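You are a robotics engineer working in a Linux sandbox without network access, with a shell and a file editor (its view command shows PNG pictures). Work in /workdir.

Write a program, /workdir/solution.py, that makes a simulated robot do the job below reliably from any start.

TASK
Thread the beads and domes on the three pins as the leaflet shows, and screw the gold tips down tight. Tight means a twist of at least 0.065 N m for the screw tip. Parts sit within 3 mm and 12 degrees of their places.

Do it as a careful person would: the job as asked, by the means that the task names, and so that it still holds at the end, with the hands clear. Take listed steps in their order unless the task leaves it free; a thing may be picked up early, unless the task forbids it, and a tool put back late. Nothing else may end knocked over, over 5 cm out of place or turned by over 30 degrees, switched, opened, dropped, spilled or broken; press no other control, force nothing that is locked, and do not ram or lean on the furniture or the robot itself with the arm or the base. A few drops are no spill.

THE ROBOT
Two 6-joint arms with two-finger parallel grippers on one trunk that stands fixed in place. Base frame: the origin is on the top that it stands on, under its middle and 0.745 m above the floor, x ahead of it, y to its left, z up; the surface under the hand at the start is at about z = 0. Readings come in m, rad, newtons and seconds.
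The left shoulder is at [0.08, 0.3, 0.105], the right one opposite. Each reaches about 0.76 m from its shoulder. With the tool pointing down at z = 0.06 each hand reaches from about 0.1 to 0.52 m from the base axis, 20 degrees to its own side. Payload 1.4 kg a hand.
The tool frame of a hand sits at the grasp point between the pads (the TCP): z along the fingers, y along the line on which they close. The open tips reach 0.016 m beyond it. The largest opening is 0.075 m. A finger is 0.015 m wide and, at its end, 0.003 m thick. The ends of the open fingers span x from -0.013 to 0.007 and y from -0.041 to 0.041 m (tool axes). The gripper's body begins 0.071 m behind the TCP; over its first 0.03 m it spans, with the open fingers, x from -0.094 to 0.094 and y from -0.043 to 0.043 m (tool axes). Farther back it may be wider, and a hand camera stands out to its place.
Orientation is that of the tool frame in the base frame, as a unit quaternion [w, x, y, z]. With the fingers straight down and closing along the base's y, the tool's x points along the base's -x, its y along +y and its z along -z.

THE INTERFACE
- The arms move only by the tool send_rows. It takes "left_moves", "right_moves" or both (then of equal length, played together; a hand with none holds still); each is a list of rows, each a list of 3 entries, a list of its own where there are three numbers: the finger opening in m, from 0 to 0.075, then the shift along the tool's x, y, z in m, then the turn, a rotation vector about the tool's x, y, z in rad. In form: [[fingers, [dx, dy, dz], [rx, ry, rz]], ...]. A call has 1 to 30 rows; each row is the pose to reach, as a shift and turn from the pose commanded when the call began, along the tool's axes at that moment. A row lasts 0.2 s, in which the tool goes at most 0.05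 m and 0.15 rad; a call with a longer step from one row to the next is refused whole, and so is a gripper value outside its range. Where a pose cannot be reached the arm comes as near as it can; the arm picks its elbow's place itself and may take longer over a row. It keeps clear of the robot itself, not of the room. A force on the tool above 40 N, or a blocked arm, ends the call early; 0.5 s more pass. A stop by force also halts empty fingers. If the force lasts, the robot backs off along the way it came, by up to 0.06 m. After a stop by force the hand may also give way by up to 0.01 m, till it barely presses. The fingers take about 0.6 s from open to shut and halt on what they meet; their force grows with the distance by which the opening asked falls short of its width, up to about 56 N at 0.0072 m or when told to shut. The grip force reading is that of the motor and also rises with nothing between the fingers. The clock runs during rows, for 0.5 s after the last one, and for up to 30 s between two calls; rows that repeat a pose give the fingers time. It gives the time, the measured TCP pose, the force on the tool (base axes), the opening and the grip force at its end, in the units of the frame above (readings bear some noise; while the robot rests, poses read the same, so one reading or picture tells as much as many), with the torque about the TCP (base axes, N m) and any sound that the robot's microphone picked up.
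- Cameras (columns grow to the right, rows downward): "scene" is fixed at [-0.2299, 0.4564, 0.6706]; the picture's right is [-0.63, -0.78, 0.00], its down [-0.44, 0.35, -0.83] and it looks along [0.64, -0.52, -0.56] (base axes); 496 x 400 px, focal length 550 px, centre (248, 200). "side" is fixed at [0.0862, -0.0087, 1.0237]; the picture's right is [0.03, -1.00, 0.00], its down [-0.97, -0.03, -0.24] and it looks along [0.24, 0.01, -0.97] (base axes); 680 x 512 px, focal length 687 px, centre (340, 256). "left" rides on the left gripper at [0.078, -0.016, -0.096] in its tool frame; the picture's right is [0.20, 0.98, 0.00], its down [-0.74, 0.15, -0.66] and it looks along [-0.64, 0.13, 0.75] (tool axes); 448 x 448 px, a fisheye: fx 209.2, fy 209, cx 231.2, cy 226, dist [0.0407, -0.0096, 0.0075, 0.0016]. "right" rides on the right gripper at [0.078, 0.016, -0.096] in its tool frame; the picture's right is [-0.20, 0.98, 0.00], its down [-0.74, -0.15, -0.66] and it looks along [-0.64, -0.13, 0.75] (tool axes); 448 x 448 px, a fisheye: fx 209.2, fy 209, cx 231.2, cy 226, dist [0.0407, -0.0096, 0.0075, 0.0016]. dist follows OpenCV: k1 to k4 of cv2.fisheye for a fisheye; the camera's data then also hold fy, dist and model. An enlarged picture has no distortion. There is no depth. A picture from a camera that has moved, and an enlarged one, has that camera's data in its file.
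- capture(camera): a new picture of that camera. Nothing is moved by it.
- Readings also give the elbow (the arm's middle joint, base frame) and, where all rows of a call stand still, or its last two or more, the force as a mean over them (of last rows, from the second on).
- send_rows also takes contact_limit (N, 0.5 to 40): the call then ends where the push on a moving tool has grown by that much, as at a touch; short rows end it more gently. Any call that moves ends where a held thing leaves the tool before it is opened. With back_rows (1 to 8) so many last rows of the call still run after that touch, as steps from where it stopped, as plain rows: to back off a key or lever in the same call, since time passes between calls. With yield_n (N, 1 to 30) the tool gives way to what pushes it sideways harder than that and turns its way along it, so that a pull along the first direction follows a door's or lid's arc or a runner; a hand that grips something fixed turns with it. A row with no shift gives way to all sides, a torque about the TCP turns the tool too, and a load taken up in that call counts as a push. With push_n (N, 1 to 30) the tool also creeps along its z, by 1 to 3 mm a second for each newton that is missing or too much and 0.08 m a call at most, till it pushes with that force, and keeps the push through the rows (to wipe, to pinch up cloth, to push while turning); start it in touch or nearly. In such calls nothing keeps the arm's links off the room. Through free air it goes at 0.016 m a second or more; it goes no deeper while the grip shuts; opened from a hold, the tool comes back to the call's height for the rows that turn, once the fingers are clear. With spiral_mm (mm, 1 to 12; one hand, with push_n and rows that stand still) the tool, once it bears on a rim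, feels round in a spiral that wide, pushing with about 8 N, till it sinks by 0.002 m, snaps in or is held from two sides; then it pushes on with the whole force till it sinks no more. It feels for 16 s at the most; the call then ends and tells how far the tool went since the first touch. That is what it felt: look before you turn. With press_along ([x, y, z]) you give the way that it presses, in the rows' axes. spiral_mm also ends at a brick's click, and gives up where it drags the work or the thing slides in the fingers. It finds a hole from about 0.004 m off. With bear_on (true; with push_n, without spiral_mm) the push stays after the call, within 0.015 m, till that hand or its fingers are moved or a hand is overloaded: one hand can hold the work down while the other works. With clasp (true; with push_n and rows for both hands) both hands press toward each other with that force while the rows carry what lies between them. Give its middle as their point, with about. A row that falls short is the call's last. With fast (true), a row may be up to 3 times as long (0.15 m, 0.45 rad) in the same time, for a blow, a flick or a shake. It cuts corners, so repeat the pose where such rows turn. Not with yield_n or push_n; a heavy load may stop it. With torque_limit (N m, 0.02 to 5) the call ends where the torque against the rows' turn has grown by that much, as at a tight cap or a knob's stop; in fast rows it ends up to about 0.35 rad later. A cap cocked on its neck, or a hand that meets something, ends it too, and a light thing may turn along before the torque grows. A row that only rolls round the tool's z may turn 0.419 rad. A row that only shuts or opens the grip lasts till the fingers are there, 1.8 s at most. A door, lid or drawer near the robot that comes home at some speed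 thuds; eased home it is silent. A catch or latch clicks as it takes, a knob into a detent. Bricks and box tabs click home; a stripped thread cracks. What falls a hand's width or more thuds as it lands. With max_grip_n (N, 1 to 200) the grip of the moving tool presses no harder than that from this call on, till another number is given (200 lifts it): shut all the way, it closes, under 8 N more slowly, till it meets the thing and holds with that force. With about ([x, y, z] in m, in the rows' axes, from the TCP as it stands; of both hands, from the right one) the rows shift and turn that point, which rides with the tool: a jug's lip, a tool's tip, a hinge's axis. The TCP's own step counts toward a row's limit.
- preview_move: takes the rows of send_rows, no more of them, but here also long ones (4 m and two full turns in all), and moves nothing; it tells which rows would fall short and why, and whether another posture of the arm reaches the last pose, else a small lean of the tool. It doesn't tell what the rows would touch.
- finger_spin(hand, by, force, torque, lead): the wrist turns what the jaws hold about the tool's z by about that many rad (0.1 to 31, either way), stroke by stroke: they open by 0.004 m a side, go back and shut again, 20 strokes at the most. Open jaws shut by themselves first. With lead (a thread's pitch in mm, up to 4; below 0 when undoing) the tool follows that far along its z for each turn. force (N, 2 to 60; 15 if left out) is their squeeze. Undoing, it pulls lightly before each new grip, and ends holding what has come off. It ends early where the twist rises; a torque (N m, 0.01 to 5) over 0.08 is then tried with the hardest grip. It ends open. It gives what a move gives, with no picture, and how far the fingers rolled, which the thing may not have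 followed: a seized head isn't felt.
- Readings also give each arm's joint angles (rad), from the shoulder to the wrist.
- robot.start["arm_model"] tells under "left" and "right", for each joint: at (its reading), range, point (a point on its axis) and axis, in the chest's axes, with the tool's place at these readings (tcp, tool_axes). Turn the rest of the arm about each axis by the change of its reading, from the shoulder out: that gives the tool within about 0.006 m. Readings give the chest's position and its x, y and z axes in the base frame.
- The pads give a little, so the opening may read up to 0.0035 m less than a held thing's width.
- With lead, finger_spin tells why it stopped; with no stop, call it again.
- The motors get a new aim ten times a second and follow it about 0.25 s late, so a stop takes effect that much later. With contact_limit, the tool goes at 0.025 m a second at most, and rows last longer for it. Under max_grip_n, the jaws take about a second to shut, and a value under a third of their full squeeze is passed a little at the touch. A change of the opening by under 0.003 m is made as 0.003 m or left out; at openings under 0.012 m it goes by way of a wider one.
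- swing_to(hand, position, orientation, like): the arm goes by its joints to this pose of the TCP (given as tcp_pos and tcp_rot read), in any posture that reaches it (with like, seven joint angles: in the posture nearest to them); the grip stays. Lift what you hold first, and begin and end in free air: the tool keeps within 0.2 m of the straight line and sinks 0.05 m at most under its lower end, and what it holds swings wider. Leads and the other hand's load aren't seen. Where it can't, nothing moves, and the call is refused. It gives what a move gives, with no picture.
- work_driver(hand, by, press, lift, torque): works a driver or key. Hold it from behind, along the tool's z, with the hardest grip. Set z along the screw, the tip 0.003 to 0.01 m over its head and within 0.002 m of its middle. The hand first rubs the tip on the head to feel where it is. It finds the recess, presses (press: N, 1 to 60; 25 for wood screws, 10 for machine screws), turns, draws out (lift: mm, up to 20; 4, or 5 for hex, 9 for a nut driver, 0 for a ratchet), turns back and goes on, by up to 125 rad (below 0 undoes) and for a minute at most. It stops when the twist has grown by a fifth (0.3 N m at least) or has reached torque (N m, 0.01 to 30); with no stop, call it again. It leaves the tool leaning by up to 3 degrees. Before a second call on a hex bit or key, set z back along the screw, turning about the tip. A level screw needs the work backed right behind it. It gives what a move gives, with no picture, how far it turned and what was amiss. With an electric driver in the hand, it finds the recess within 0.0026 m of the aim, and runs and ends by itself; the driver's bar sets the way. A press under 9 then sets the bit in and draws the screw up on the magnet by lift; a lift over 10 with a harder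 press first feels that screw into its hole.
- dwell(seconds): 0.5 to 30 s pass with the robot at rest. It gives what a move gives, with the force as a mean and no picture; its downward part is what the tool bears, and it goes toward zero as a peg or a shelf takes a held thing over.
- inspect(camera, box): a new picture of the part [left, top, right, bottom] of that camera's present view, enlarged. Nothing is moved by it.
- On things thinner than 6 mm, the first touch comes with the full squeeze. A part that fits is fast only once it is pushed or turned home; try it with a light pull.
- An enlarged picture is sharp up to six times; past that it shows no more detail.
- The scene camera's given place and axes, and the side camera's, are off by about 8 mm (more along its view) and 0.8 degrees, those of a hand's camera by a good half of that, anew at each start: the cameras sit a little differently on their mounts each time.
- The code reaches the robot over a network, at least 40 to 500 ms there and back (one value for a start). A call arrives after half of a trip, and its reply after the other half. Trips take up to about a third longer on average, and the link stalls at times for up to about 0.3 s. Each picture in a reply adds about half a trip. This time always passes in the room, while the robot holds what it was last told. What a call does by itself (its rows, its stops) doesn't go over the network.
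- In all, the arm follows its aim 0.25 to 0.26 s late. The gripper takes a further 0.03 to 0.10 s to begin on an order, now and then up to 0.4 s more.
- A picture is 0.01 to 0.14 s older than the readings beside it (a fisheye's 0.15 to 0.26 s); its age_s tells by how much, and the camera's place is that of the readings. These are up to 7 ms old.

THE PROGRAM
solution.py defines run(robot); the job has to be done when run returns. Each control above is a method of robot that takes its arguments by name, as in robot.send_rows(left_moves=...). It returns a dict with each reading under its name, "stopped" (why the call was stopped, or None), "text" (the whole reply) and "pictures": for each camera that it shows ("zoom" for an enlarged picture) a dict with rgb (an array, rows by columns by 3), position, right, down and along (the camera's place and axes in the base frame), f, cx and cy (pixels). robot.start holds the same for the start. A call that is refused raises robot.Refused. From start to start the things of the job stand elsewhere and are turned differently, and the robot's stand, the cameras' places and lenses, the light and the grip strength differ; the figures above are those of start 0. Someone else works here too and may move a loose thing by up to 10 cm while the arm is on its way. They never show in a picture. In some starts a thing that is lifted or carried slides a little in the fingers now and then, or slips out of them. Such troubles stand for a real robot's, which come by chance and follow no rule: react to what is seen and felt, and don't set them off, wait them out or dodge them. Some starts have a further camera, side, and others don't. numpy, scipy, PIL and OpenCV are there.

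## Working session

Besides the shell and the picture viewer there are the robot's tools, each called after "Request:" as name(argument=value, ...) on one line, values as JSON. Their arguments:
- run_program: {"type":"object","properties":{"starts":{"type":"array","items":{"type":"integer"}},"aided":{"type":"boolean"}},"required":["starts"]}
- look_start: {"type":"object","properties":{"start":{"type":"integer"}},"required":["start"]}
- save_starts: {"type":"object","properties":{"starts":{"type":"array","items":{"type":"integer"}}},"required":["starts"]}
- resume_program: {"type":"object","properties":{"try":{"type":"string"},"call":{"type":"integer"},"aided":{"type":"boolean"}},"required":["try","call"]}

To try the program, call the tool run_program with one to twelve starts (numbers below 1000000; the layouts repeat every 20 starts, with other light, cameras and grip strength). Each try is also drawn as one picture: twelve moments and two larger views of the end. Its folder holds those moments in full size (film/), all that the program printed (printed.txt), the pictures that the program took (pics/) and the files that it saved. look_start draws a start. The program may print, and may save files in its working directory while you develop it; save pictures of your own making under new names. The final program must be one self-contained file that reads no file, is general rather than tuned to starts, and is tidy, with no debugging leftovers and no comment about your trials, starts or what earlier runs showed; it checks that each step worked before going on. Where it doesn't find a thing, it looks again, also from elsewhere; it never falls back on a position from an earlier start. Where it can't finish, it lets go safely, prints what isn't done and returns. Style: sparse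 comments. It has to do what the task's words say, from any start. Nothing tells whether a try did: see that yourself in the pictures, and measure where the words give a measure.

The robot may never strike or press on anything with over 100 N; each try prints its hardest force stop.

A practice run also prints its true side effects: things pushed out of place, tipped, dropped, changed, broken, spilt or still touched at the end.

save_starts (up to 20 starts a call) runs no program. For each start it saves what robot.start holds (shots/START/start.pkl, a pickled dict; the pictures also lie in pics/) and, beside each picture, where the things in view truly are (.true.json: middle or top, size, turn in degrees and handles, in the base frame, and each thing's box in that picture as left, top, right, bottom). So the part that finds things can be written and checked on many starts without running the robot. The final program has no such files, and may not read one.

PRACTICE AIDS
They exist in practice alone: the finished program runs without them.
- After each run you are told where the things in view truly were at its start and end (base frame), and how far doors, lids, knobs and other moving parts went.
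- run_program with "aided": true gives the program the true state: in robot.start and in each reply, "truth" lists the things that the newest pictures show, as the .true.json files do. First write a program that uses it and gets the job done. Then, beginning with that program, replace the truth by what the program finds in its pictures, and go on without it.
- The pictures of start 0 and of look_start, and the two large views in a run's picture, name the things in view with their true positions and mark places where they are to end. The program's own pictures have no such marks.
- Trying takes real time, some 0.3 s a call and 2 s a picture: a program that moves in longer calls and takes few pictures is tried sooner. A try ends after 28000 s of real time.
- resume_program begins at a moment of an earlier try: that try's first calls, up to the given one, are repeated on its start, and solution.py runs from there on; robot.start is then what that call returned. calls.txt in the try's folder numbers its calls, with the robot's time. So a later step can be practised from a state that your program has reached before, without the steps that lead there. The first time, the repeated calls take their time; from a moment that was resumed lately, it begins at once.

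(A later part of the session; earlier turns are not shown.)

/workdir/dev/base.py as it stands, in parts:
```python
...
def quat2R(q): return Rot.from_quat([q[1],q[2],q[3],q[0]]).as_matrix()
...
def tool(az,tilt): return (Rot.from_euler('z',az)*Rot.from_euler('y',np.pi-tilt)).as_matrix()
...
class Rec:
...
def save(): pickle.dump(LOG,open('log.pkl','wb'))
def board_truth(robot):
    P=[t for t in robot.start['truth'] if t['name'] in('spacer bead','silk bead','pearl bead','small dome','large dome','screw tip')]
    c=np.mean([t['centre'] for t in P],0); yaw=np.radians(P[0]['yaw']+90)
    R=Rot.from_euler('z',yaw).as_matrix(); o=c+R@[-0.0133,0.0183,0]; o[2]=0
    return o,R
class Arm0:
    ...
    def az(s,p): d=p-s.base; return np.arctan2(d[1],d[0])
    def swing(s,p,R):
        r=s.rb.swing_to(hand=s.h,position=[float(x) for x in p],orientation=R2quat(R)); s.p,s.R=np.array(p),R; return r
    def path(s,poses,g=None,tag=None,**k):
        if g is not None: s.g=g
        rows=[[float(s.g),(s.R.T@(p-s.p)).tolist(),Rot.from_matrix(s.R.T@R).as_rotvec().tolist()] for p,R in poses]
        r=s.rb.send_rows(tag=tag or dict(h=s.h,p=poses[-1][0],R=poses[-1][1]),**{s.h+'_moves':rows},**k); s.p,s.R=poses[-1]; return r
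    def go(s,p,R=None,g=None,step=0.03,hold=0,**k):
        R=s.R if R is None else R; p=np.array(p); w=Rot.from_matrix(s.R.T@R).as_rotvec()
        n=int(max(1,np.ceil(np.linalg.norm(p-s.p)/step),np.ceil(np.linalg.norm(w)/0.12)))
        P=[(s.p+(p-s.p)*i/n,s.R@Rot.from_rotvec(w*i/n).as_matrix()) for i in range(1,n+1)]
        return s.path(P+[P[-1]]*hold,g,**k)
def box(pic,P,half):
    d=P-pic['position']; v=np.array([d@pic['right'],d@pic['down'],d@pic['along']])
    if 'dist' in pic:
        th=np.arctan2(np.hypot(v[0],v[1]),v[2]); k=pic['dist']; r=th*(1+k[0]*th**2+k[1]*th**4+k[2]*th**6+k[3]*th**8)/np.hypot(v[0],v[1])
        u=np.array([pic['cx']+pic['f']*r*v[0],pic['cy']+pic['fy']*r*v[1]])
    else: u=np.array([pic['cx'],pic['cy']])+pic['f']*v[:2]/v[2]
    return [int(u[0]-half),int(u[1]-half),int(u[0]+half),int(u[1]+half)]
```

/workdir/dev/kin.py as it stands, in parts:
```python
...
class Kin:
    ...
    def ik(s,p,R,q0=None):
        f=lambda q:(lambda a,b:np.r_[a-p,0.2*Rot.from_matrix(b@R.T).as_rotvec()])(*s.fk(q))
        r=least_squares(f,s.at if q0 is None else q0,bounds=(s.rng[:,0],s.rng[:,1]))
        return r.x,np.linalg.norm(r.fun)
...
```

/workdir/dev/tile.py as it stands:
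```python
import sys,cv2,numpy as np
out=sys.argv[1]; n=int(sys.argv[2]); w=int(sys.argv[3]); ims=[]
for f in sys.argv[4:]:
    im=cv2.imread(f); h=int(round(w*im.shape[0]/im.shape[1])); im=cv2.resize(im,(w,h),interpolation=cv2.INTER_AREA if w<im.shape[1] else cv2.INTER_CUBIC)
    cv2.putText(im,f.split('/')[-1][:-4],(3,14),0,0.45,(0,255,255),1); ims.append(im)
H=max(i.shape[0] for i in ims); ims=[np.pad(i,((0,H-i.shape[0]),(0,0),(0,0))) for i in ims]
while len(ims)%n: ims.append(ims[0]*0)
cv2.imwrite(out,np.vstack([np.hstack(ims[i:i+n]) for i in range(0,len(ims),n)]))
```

View /workdir/viz/a.png

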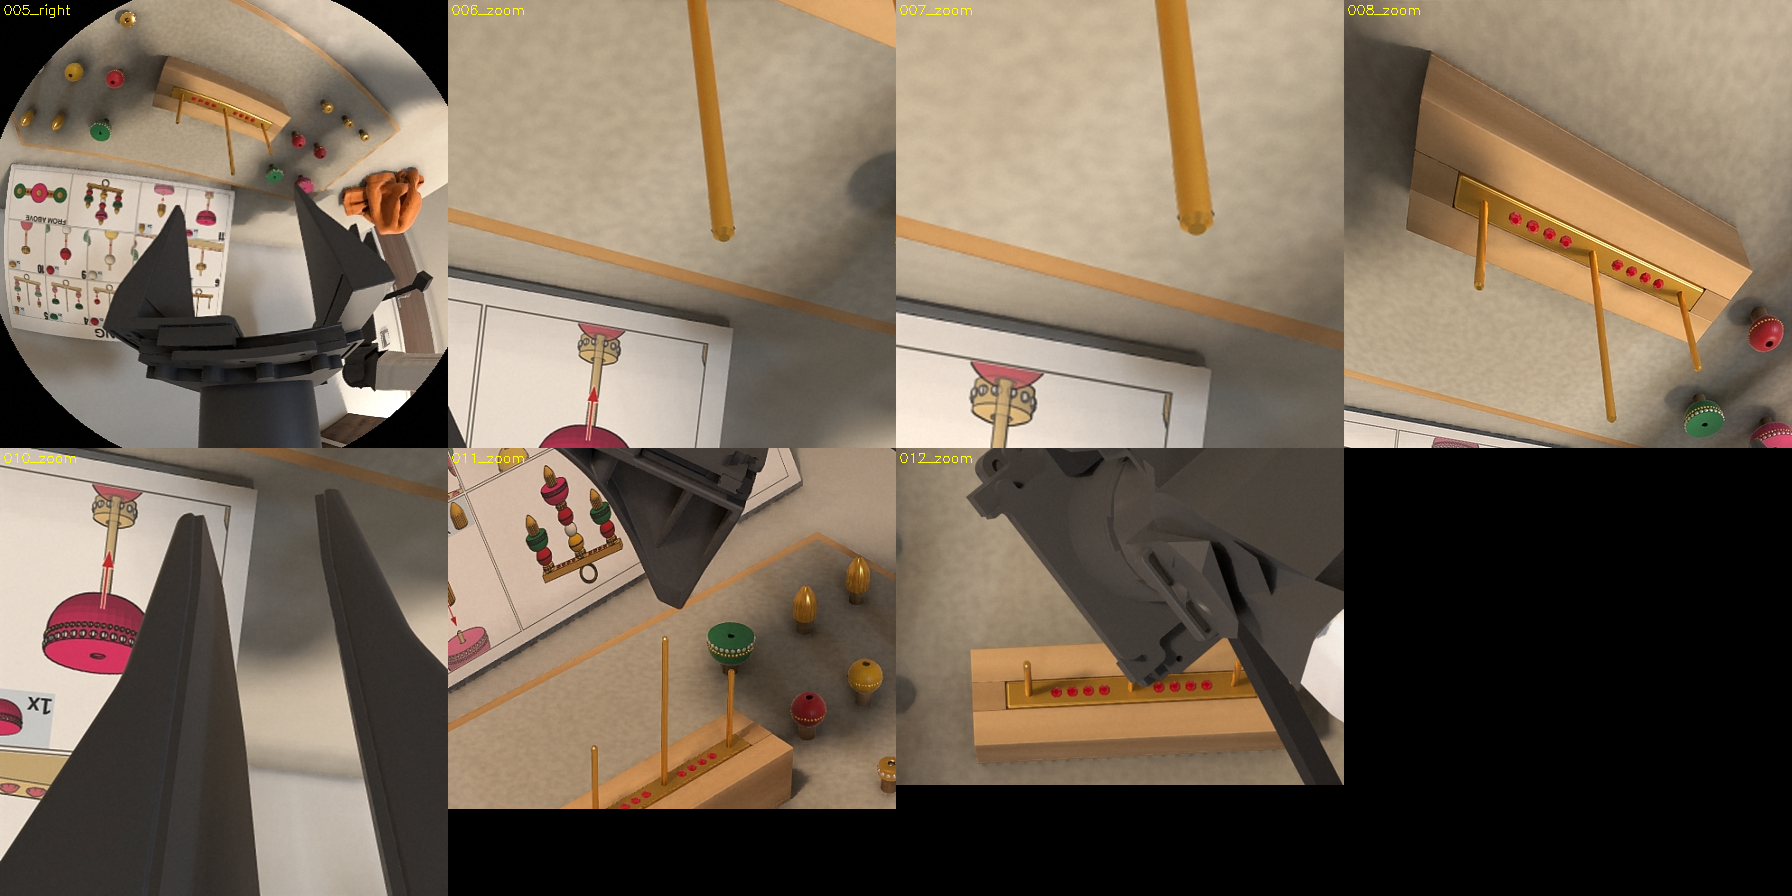

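```bash
cd /workdir; cat > dev/an1.py <<'E'
import sys; sys.path.insert(0,'dev')
from kin import *; from base import quat2R
np.set_printoptions(precision=1,suppress=True,linewidth=200)
L=pickle.load(open('runs/004_start0/log.pkl','rb'))
st=L[0][2]; K=Kin(st['arm_model']['right'],np.array(st['chest position']))
print(L[3][2]['text'])
q=K.at
for n,k,r,tag in L[12:]:
    if n!='send_rows': continue
    qm=np.array(r['right_joint angles'])[[0,1,3,4,5,6]]
    p=np.array(r['right_tcp_pos']);R=quat2R(r['right_tcp_rot'])
    qi,e=K.ik(p,R,qm); qc,e=K.ik(tag['p'],tag['R'],qm)
    print(qc*1e3,(qm-qc)*1e3,(qi-qm)*1e3)
E
python3 dev/an1.py | head -100 | cut -c1-140; python3 -c "import matplotlib" 
```

```text
time_s: 5.0
left_tcp_pos: [0.3972, 0.2933, 0.1188]
left_tcp_rot: [-0.004, -0.001, 1.0, -0.006]
left_wrist_force: [-0.1, -0.9, 0.0]
left_mean force: [-0.24, -0.1, -0.29]
left_wrist_torque: [0.02, 0.02, 0.0]
left_grip_width: 0.075
left_finger_force: 0.1
left_joint angles: [0.012, 0.433, 0.0, 1.321, 1.395, 1.559, 0.014]
left_elbow: [0.1909, 0.2979, 0.3449]
right_tcp_pos: [0.3499, -0.0249, 0.1807]
right_tcp_rot: [0.198, -0.356, 0.91, 0.081]
right_wrist_force: [-5.0, -4.2, -4.9]
right_mean force: [-5.46, -4.65, -4.6]
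right_wrist_torque: [0.03, 0.06, -0.1]
right_grip_width: 0.075
right_finger_force: 0.0
right_joint angles: [0.757, 0.283, 0.0, 1.292, 1.134, 1.569, 0.01]
right_elbow: [0.128, -0.2358, 0.358]
chest position: [-0.0001, -0.0001, 0.1049]
chest axes: [[1.0, 0.0, 0.0], [0.0, 1.0, 0.0], [0.0, 0.0, 1.0]]
[ 753.2  308.5 1262.7 1134.  1570.9    0. ] [  3.8 -17.5  15.3   0.   -1.9   9. ] [ 1.   3.6 -4.1  3.9  0.8 -2. ]
[ 753.2  315.  1254.1 1136.1 1570.9    0. ] [  3.8 -11.    7.9  -2.1  -1.9   9. ] [ 0.3 -0.6 -1.5 -0.3  0.2 -0.6]
[ 753.2  321.5 1245.3 1138.3 1570.9    0. ] [  3.8 -12.5  11.7  -4.3  -1.9   9. ] [ 0.6  0.3 -2.9  1.8 -0.4 -0.2]
[ 753.2  328.1 1236.5 1140.6 1570.9    0. ] [  3.8 -12.1   7.5  -4.6  -1.9   9. ] [ 0.6  0.9  0.5  0.1  0.3 -0.4]
[ 753.2  334.6 1227.6 1142.9 1570.9    0. ] [  3.8 -16.6  16.4  -6.9  -1.9   9. ] [ 0.6 -1.2  1.1 -0.4  0.3 -0.4]
[ 753.2  341.3 1218.7 1145.2 1570.9    0. ] [  3.8 -18.3  17.3  -7.2  -1.9   9. ] [ 0.1  0.5 -0.8  0.7  0.2 -0.8]
[ 753.2  347.9 1209.6 1147.7 1570.9    0. ] [  3.8 -14.9  15.4  -6.7  -1.9   9. ] [ 1.6 -0.7  1.3 -2.1  0.8  0.5]
[ 753.2  354.6 1200.4 1150.2 1570.9    0. ] [  3.8 -14.6   7.6  -2.2  -1.9   9. ] [ 1.3 -0.   0.5 -0.8  1.4  0.1]
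[ 753.2  347.9 1209.6 1147.7 1570.9    0. ] [ 3.8 -5.9 -3.6  2.3 -1.9  9. ] [ 1.3 -0.9  1.3 -0.9  0.7  0.3]
[ 753.2  341.3 1218.7 1145.2 1570.9    0. ] [  3.8   0.7 -12.7   4.8  -1.9   9. ] [ 1.1 -0.9  0.6 -0.1  0.6  0.1]
[ 753.2  334.6 1227.6 1142.9 1570.9    0. ] [  3.8   7.4 -21.6   7.1  -1.9   9. ] [ 0.9 -0.6  0.1 -0.   0.5 -0. ]
[ 753.2  328.1 1236.5 1140.6 1570.9    0. ] [  3.8  11.9 -26.5   9.4  -1.9   9. ] [ 1.3  2.8 -2.4  1.4  1.   0.2]
[ 753.2  321.5 1245.3 1138.3 1570.9    0. ] [  5.8  18.5 -29.3  11.7  -1.9   9. ] [-0.4  2.  -0.8  1.4  0.5 -0.6]
[ 753.2  315.  1254.1 1136.1 1570.9    0. ] [  3.8  25.  -24.1  13.9  -1.9   9. ] [ 0.6 -0.1  0.9 -1.3  0.2 -0.7]
[ 753.2  308.5 1262.7 1134.  1570.9    0. ] [  3.8  30.5 -19.7  16.   -1.9   9. ] [ 1.2 -1.   1.8 -2.2  0.2 -1.3]
[ 753.2  302.1 1271.2 1131.9 1570.9    0. ] [  3.8  25.9 -13.2  11.1  -1.9   9. ] [ 1.2  2.3 -3.6  2.7  0.6  0.5]
[ 753.2  295.7 1279.7 1129.8 1570.9    0. ] [  3.8  25.3 -15.7  11.2  -1.9   9. ] [ 0.2  1.1 -0.9 -0.2 -0.1 -0.3]
[ 753.2  289.3 1288.1 1127.9 1570.9    0. ] [  3.8  21.7 -12.1  12.1  -1.9   9. ] [ 0.4  0.8 -2.   2.  -0.8  0. ]
[ 753.2  282.9 1296.4 1125.9 1570.9    0. ] [ 3.8 22.1 -8.4 10.1 -1.9  9. ] [ 0.1  0.3 -2.1  0.6 -0.9 -0.2]
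[ 753.2  276.6 1304.6 1124.  1570.9    0. ] [ 3.8 21.4 -9.6 10.  -1.9  9. ] [ 0.   0.2  0.8 -2.4 -0.4 -1.2]
[ 753.2  270.2 1312.7 1122.2 1570.9    0. ] [ 3.8 20.8 -8.7 10.8 -1.9  9. ] [ 0.5  1.2 -2.  -1.6 -0.2 -0.8]
[ 753.2  264.  1320.8 1120.4 1570.9    0. ] [ 3.8 22.  -6.8  8.6 -1.9  9. ] [ 1.2  0.7 -1.8  0.7  1.3  0.4]
[ 753.2  257.7 1328.8 1118.7 1570.9    0. ] [ 3.8 21.3 -9.8  8.3 -1.9  9. ] [ 0.3  1.4 -0.5  0.1 -0.1 -0.3]
[ 753.2  251.4 1336.7 1117.  1570.9    0. ] [ 3.8 22.6 -8.7  9.  -1.9  9. ] [ 0.8  1.8 -2.7  0.7 -0.7  0.4]
[ 753.2  257.7 1328.8 1118.7 1570.9    0. ] [ 3.8 16.3 -0.8  7.3 -1.9  9. ] [ 0.9  1.6 -2.8  1.1 -0.6  0.5]
[ 753.2  264.  1320.8 1120.4 1570.9    0. ] [ 3.8 10.   7.2  5.6 -1.9  9. ] [ 1.1  1.9 -3.2  1.2 -0.5  0.7]
[ 753.2  270.2 1312.7 1122.2 1570.9    0. ] [ 3.8  3.8 15.3  3.8 -1.9  9. ] [ 0.6  2.  -2.6  0.4 -0.7  0.2]
[ 753.2  276.6 1304.6 1124.  1570.9    0. ] [ 3.8 -0.6 23.4  2.  -1.9  9. ] [ 0.6 -0.1 -2.  -0.  -0.7  0.2]
[ 753.2  282.9 1296.4 1125.9 1570.9    0. ] [ 3.8 -6.9 22.6  0.1 -1.9  9. ] [ 0.1  0.4 -1.1  1.  -0.7 -1. ]
[ 753.2  289.3 1288.1 1127.9 1570.9    0. ] [  3.8 -13.3  27.9  -3.9  -1.9   9. ] [-0.6  0.1 -0.6  1.5 -1.3 -1.6]
[ 753.2  295.7 1279.7 1129.8 1570.9    0. ] [  3.8 -19.7  22.3  -5.8  -1.9   9. ] [ 0.1  0.3  0.2  0.6 -2.4 -2.1]
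[ 753.2  302.1 1271.2 1131.9 1570.9    0. ] [  3.8 -21.1  23.8  -7.9  -1.9   9. ] [ 0.4  0.  -0.1 -0.5 -0.9 -2.2]
[ 757.2  302.1 1271.2 1131.9 1572.6    3.6] [  1.8 -19.1  20.8  -7.9  -3.6   5.4] [ 0.7 -0.3  0.7 -0.   0.1 -0.1]
[ 761.2  302.1 1271.1 1131.9 1574.2    7.3] [ -0.2 -19.1  20.9  -7.9  -5.2   1.7] [ 0.3 -0.6  1.2 -0.4  0.2 -1.2]
[ 765.2  302.2 1271.1 1131.9 1575.9   10.9] [ -2.2 -19.2  20.9  -7.9  -6.9  -1.9] [-1.  -0.6  1.2 -0.4  0.5 -0.5]
[ 769.2  302.3 1270.9 1132.  1577.6   14.5] [ -6.2 -19.3  21.1  -6.   -8.6  -5.5] [-0.6 -0.5  0.7 -2.   0.7 -0.2]
[ 773.2  302.4 1270.8 1132.1 1579.3   18.1] [ -7.2 -18.4  19.2  -6.1 -10.3  -8.1] [ 0.3  2.8 -5.3  2.   2.   0.5]
[ 777.1  302.6 1270.6 1132.2 1581.    21.8] [ -6.1 -18.6  19.4  -6.2 -12.   -9.8] [ 0.4  1.1 -2.6 -0.2  1.8  1. ]
[ 781.1  302.8 1270.3 1132.3 1582.7   25.4] [-10.1 -18.8  19.7  -6.3 -13.7 -11.4] [ 0.8  1.1 -2.6 -0.2  1.9 -0.7]
[ 785.1  303.  1270.  1132.4 1584.4   29. ] [ -8.1 -19.   20.   -6.4 -11.4 -10. ] [ 0.3  1.4 -3.4  0.3  0.3 -0.7]
[ 781.1  302.8 1270.3 1132.3 1582.7   25.4] [ -4.1 -18.8  19.7  -6.3  -9.7  -6.4] [-0.1  1.4 -3.4  0.3  0.1 -1. ]
[ 777.1  302.6 1270.6 1132.2 1581.    21.8] [ -2.1 -18.6  19.4  -6.2  -8.   -2.8] [ 0.1  0.7 -2.1 -0.  -0.  -0.1]
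[ 773.2  302.4 1270.8 1132.1 1579.3   18.1] [ -0.2 -18.4  19.2  -6.1  -6.3   0.9] [ 1.   0.7 -2.1  0.  -0.5 -1.1]
[ 769.2  302.3 1270.9 1132.  1577.6   14.5] [  1.8 -18.3  19.1  -8.   -4.6   2.5] [ 0.3  1.2 -2.7  1.9 -1.3  0.3]
[ 765.2  302.2 1271.1 1131.9 1575.9   10.9] [  4.8 -18.2  18.9  -5.9  -4.9   6.1] [ 0.3  0.8 -2.1 -0.4  0.7  1.2]
[ 761.2  302.1 1271.1 1131.9 1574.2    7.3] [  6.8 -19.1  18.9  -7.9  -3.2   9.7] [ 0.9  1.9 -2.7  2.3  0.7  2.5]
[ 757.2  302.1 1271.2 1131.9 1572.6    3.6] [  8.8 -19.1  18.8  -7.9  -1.6  12.4] [ 0.4  0.8 -0.5  1.2 -0.4  1.2]
[ 753.2  302.1 1271.2 1131.9 1570.9    0. ] [  9.8 -18.1  18.8  -7.9   0.1  14. ] [ 0.5 -0.8  1.4 -1.1  0.9 -0. ]
[ 749.2  302.1 1271.2 1131.9 1569.2   -3.6] [  7.8 -18.1  18.8  -7.9   1.8  12.6] [ 0.6 -0.3  1.  -0.7  0.6  1.1]
[ 745.2  302.1 1271.1 1131.9 1567.5   -7.2] [  6.8 -19.1  18.9  -7.9   3.5  10.2] [-0.2  1.7 -1.3  1.4 -0.1  1.4]
[ 741.2  302.2 1271.1 1131.9 1565.8  -10.9] [  5.8 -19.2  18.9  -7.9   5.2  10.9] [ 0.9  1.8 -1.6  2.3  0.   0.5]
[ 737.2  302.3 1270.9 1132.  1564.1  -14.5] [  6.8 -19.3  17.1  -6.    6.9  11.5] [-0.2  1.8 -2.6  0.8 -2.8  0. ]
[ 733.2  302.4 1270.7 1132.1 1562.4  -18.1] [  6.8 -19.4  17.3  -6.1   6.6  13.1] [-0.4  1.2 -2.3  0.  -0.1 -2.3]
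[ 729.2  302.6 1270.5 1132.2 1560.7  -21.7] [  7.8 -19.6  17.5  -6.2   8.3  11.7] [-0.9  1.8 -3.3  0.9  0.6  0.9]
[ 725.2  302.8 1270.3 1132.3 1559.   -25.4] [  5.8 -19.8  14.7  -6.3  10.   11.4] [ 1.2  1.7 -1.5  1.1  1.4  0.8]
[ 721.2  303.  1270.  1132.4 1557.4  -29. ] [  8.8 -19.   16.   -6.4  11.6  12. ] [ 0.4 -1.2  0.4 -1.6  1.   0.2]
[ 725.2  302.8 1270.3 1132.3 1559.   -25.4] [  4.8 -18.8  15.7  -6.3  10.    8.4] [ 0.6 -1.   0.6 -2.   1.   0.4]
[ 729.2  302.6 1270.5 1132.2 1560.7  -21.7] [  0.8 -18.6  14.5  -6.2   8.3   4.7] [ 1.  -1.   1.1 -1.5  1.2  0.8]
[ 733.2  302.4 1270.7 1132.1 1562.4  -18.1] [ -2.2 -18.4  14.3  -6.1   6.6   1.1] [ 1.   1.3 -2.4  1.7  0.6  0. ]
[ 737.2  302.3 1270.9 1132.  1564.1  -14.5] [ -2.2 -18.3  14.1  -6.    4.9  -1.5] [-0.1  0.9 -1.3  0.6  1.6  0.9]
[ 741.2  302.2 1271.1 1131.9 1565.8  -10.9] [ -4.2 -18.2  13.9  -5.9   5.2  -5.1] [-0.9  1.  -2.   1.3 -0.3  0.2]
[ 745.2  302.1 1271.1 1131.9 1567.5   -7.2] [ -8.2 -18.1  13.9  -5.9   3.5  -8.8] [ 1.2  1.7 -2.4  1.1  0.7  2.1]
[ 749.2  302.1 1271.2 1131.9 1569.2   -3.6] [ -7.2 -18.1  13.8  -5.9   1.8 -10.4] [ 0.6  1.1 -1.3  0.7  2.1  2.2]
[ 753.2  302.1 1271.2 1131.9 1570.9    0. ] [ -8.2 -18.1  13.8  -5.9   0.1  -9. ] [ 1.1  0.6 -0.9 -0.9 -0.2  0.5]
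[ 753.2  303.7 1263.  1138.5 1570.9    0. ] [ -6.2 -19.7  22.  -12.5   0.1  -7. ] [-0.4  0.7 -1.2 -0.4  0.2 -0.3]
[ 753.2  305.3 1254.7 1145.2 1570.9    0. ] [ -6.2 -21.3  30.3 -18.2   0.1  -7. ] [-0.9  1.7 -3.   1.2 -0.7 -0.7]
[ 753.2  307.  1246.3 1151.9 1570.9    0. ] [ -6.2 -23.   29.7 -17.9   0.1  -7. ] [-0.2  0.9 -1.5  0.7  0.3 -0.2]
[ 753.2  308.7 1237.9 1158.6 1570.9    0. ] [ -6.2 -24.7  34.1 -18.6   0.1  -7. ] [-0.7 -0.1  1.  -2.8  0.1 -0.6]
[ 753.2  310.5 1229.3 1165.4 1570.9    0. ] [ -6.2 -26.5  34.7 -18.4   0.1  -7. ] [-1.1  0.8 -2.1  0.4 -0.1 -1. ]
[ 753.2  312.4 1220.7 1172.2 1570.9    0. ] [ -8.2 -26.4  34.3 -18.2   0.1  -7. ] [ 1.1  0.9 -2.   0.2  0.  -0.8]
[ 753.2  314.3 1211.9 1179.  1570.9    0. ] [ -8.2 -24.3  36.1 -20.    0.1  -7. ] [ 1.5 -1.6 -0.3 -1.1  0.2 -0.4]
[ 753.2  316.2 1203.1 1185.9 1570.9    0. ] [ -8.2 -26.2  33.9 -19.9   0.1  -7. ] [ 1.3  1.5 -4.4  4.   0.1 -0.6]
[ 753.2  314.3 1211.9 1179.  1570.9    0. ] [ -8.2 -24.3  25.1 -11.    0.1  -7. ] [ 1.3 -0.7 -0.3  0.1  0.1 -0.6]
[ 753.2  312.4 1220.7 1172.2 1570.9    0. ] [ -8.2 -22.4  16.3  -4.2   0.1  -7. ] [ 1.5 -0.5 -0.1 -0.3  0.2 -0.5]
[ 753.2  310.5 1229.3 1165.4 1570.9    0. ] [ -8.2 -20.5   7.7   2.6   0.1  -7. ] [ 1.5 -0.5 -0.1 -0.3  0.2 -0.5]
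[ 753.2  308.7 1237.9 1158.6 1570.9    0. ] [ -6.2 -18.7  -0.9   9.4   0.1  -7. ] [ 0.  -0.3 -0.5 -0.2  0.4  0.1]
[ 753.2  307.  1246.3 1151.9 1570.9    0. ] [ -6.2 -17.   -9.3  10.1   0.1  -7. ] [-0.8 -0.2 -0.5  1.1 -0.5 -1.3]
[ 753.2  305.3 1254.7 1145.2 1570.9    0. ] [ -6.2 -15.3 -10.7   9.8   0.1  -7. ] [-1.1  0.8 -1.9  3.3 -1.4 -1.4]
[ 753.2  303.7 1263.  1138.5 1570.9    0. ] [ -6.2 -13.7 -12.   11.5   0.1  -7. ] [-1.1 -0.5 -0.5  1.2 -1.3 -1.4]Traceback (most recent call last):
  File "<string>", line 1, in <module>
    import matplotlib
ModuleNotFoundError: No module named 'matplotlib'
```

```bash
cd /workdir; cat > dev/e2.py <<'E'
def run(robot):
    rb=Rec(robot); o,Rb=board_truth(robot); print(o)
    for h,sg in (('right',-1),('left',1)):
        A=Arm0(rb,h); home=A.p+[-0.05,0,0.1]
        A.swing(home,tool(0,np.radians(25)))
        for (x,y,z),tilt,daz,targets in (
            ((0,0,0.17),25,0,[((0,0,0.06),70),((0,0,0.13),30)]),
            ((0.0,0.03*sg,0.175),45,0,[((0,0,0.07),90),((0,0,0.13),30),((0,sg*0.045,0.07),40)]),
            ((0.01,0.16*sg,0.16),25,0,[((0.01,0.16*sg,0.02),70)]),
            ((0.01,0.16*sg,0.08),30,0,[((0.01,0.16*sg,0.025),30),((0.01,0.115*sg,0.025),30),((0.01,0.205*sg,0.025),30),((0.08,0.125*sg,0.025),30),((0.08,0.187*sg,0.025),30),((0,0,0.07),50)]),
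            ((-0.05,0.14*sg,0.08),40,0,[((-0.05,0.115*sg,0.02),25),((-0.05,0.205*sg,0.025),25),((0.01,0.16*sg,0.025),25)]),
            ((0.0,0.14*sg,0.25),10,0,[]),
            ):
            p=o+Rb@[x,y,z]; 
            if tilt==10: tilt=25
            A.go(p,tool(A.az(p)+daz,np.radians(tilt)),hold=3)
            pic=rb.capture(camera=h)['pictures'][h]
            for t,half in targets:
                try: rb.inspect(camera=h,box=box(pic,o+Rb@t,half))
                except robot.Refused as e: print(e)
        A.go(home,tool(0,np.radians(25)))
    for c in ('scene','side'):
        rb.capture(camera=c)
        rb.inspect(camera=c,box=box(robot.start['pictures'][c],o+[0,0,0.07],50))
    save()
E
cat dev/base.py dev/e2.py > solution.py
```

```text
(no output)
```

Request:
run_program(starts=[6], aided=true)

```text
start 6: the program ran to its end; ended at 36 s after 62 calls; force stops 0; side effects: none; picture: runs/005_start6/film.png
truly, at the start (base frame, m): spacer bead middle [0.224, 0.137, 0.023], turned -89.0 degrees; silk bead middle [0.284, 0.138, 0.028], turned -89.0 degrees; small dome middle [0.354, 0.148, 0.027], turned -89.0 degrees; spacer bead middle [0.223, 0.182, 0.023], turned -89.0 degrees; silk bead middle [0.283, 0.183, 0.028], turned -89.0 degrees; small dome middle [0.356, -0.102, 0.027], turned -89.0 degrees; spacer bead middle [0.223, 0.227, 0.023], turned -89.0 degrees; silk bead middle [0.287, -0.137, 0.028], turned -89.0 degrees; pearl bead middle [0.287, -0.182, 0.026], turned -89.0 degrees; silk bead middle [0.286, -0.092, 0.028], turned -89.0 degrees; spacer bead middle [0.226, -0.093, 0.023], turned -89.0 degrees; large dome middle [0.353, 0.213, 0.028], turned -89.0 degrees; screw tip middle [0.357, -0.162, 0.03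], turned -89.0 degrees; screw tip middle [0.357, -0.207, 0.03], turned -89.0 degrees; screw tip middle [0.227, -0.183, 0.03], turned -89.0 degrees; orange t-shirt middle [0.293, 0.462, 0.032], its own corners (two of the hem, then the upper outer ends) [[0.214, 0.457, 0.001], [0.286, 0.466, 0.001], [0.343, 0.364, 0.001], [0.238, 0.538, 0.001]], the middle of its top edge [0.377, 0.44, 0.005], 20% lying open
truly, at the end (base frame, m): spacer bead middle [0.224, 0.137, 0.023], turned -89.0 degrees; silk bead middle [0.284, 0.138, 0.028], turned -89.0 degrees; small dome middle [0.354, 0.148, 0.027], turned -89.0 degrees; spacer bead middle [0.223, 0.182, 0.023], turned -89.0 degrees; silk bead middle [0.283, 0.183, 0.028], turned -89.0 degrees; small dome middle [0.356, -0.102, 0.027], turned -89.0 degrees; spacer bead middle [0.223, 0.227, 0.023], turned -89.0 degrees; silk bead middle [0.287, -0.137, 0.028], turned -89.0 degrees; pearl bead middle [0.287, -0.182, 0.026], turned -89.0 degrees; silk bead middle [0.286, -0.092, 0.028], turned -89.0 degrees; spacer bead middle [0.226, -0.093, 0.023], turned -89.0 degrees; large dome middle [0.353, 0.213, 0.028], turned -89.0 degrees; screw tip middle [0.357, -0.162, 0.03], turned -89.0 degrees; screw tip middle [0.357, -0.207, 0.03], turned -89.0 degrees; screw tip middle [0.227, -0.183, 0.03], turned -89.0 degrees; orange t-shirt middle [0.293, 0.462, 0.032], its own corners (two of the hem, then the upper outer ends) [[0.214, 0.457, 0.001], [0.286, 0.466, 0.001], [0.343, 0.364, 0.001], [0.238, 0.538, 0.001]], the middle of its top edge [0.377, 0.44, 0.005], 20% lying open
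[0.2748 0.0227 0.    ]
```

```bash
cd /workdir; ls runs/005_start6/pics/*.png | wc -l;  python3 dev/tile.py viz/a.png 6 330 $(ls runs/005_start6/pics/*.png | grep -v 000_ | head -36)
```

```text
50
```

View /workdir/viz/a.png

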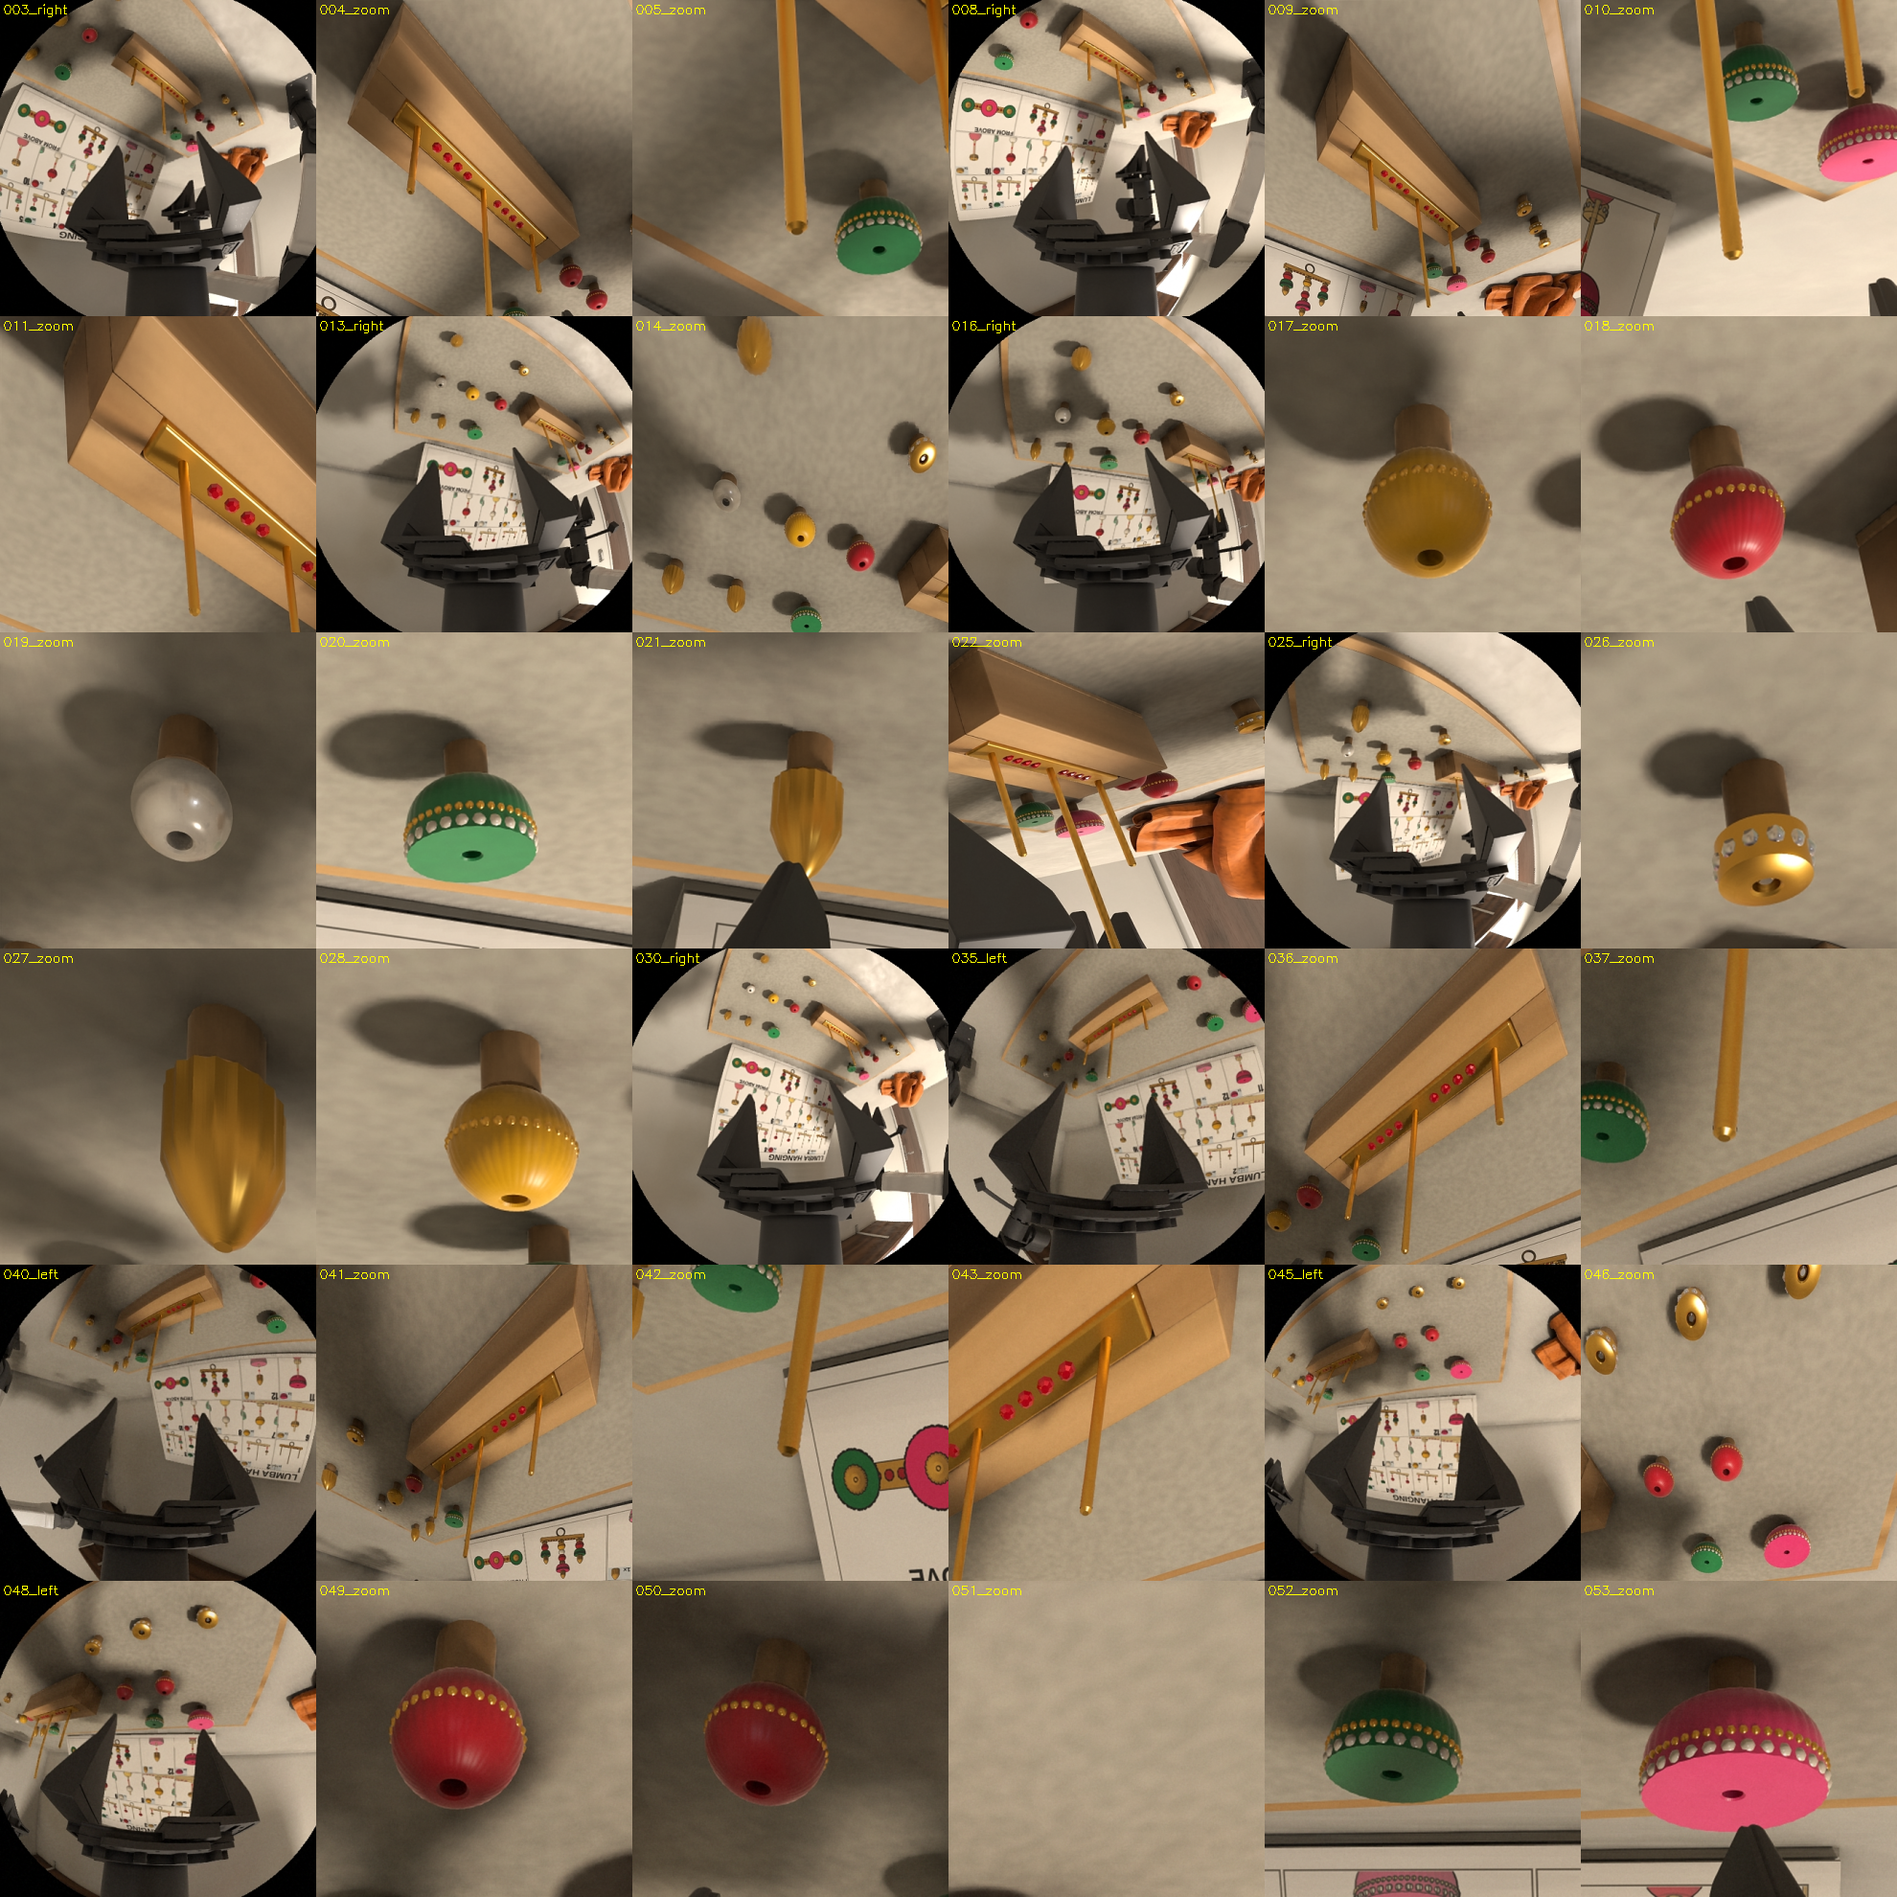

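```bash
cd /workdir; ls runs/005_start6/pics/*.png | tail -12; python3 dev/tile.py viz/a.png 2 900 $(ls runs/005_start6/pics/*.png | tail -4)
```

```text
runs/005_start6/pics/052_zoom.png
runs/005_start6/pics/053_zoom.png
runs/005_start6/pics/054_zoom.png
runs/005_start6/pics/057_left.png
runs/005_start6/pics/058_zoom.png
runs/005_start6/pics/059_zoom.png
runs/005_start6/pics/060_zoom.png
runs/005_start6/pics/062_left.png
runs/005_start6/pics/064_scene.png
runs/005_start6/pics/065_zoom.png
runs/005_start6/pics/066_side.png
runs/005_start6/pics/067_zoom.png
```

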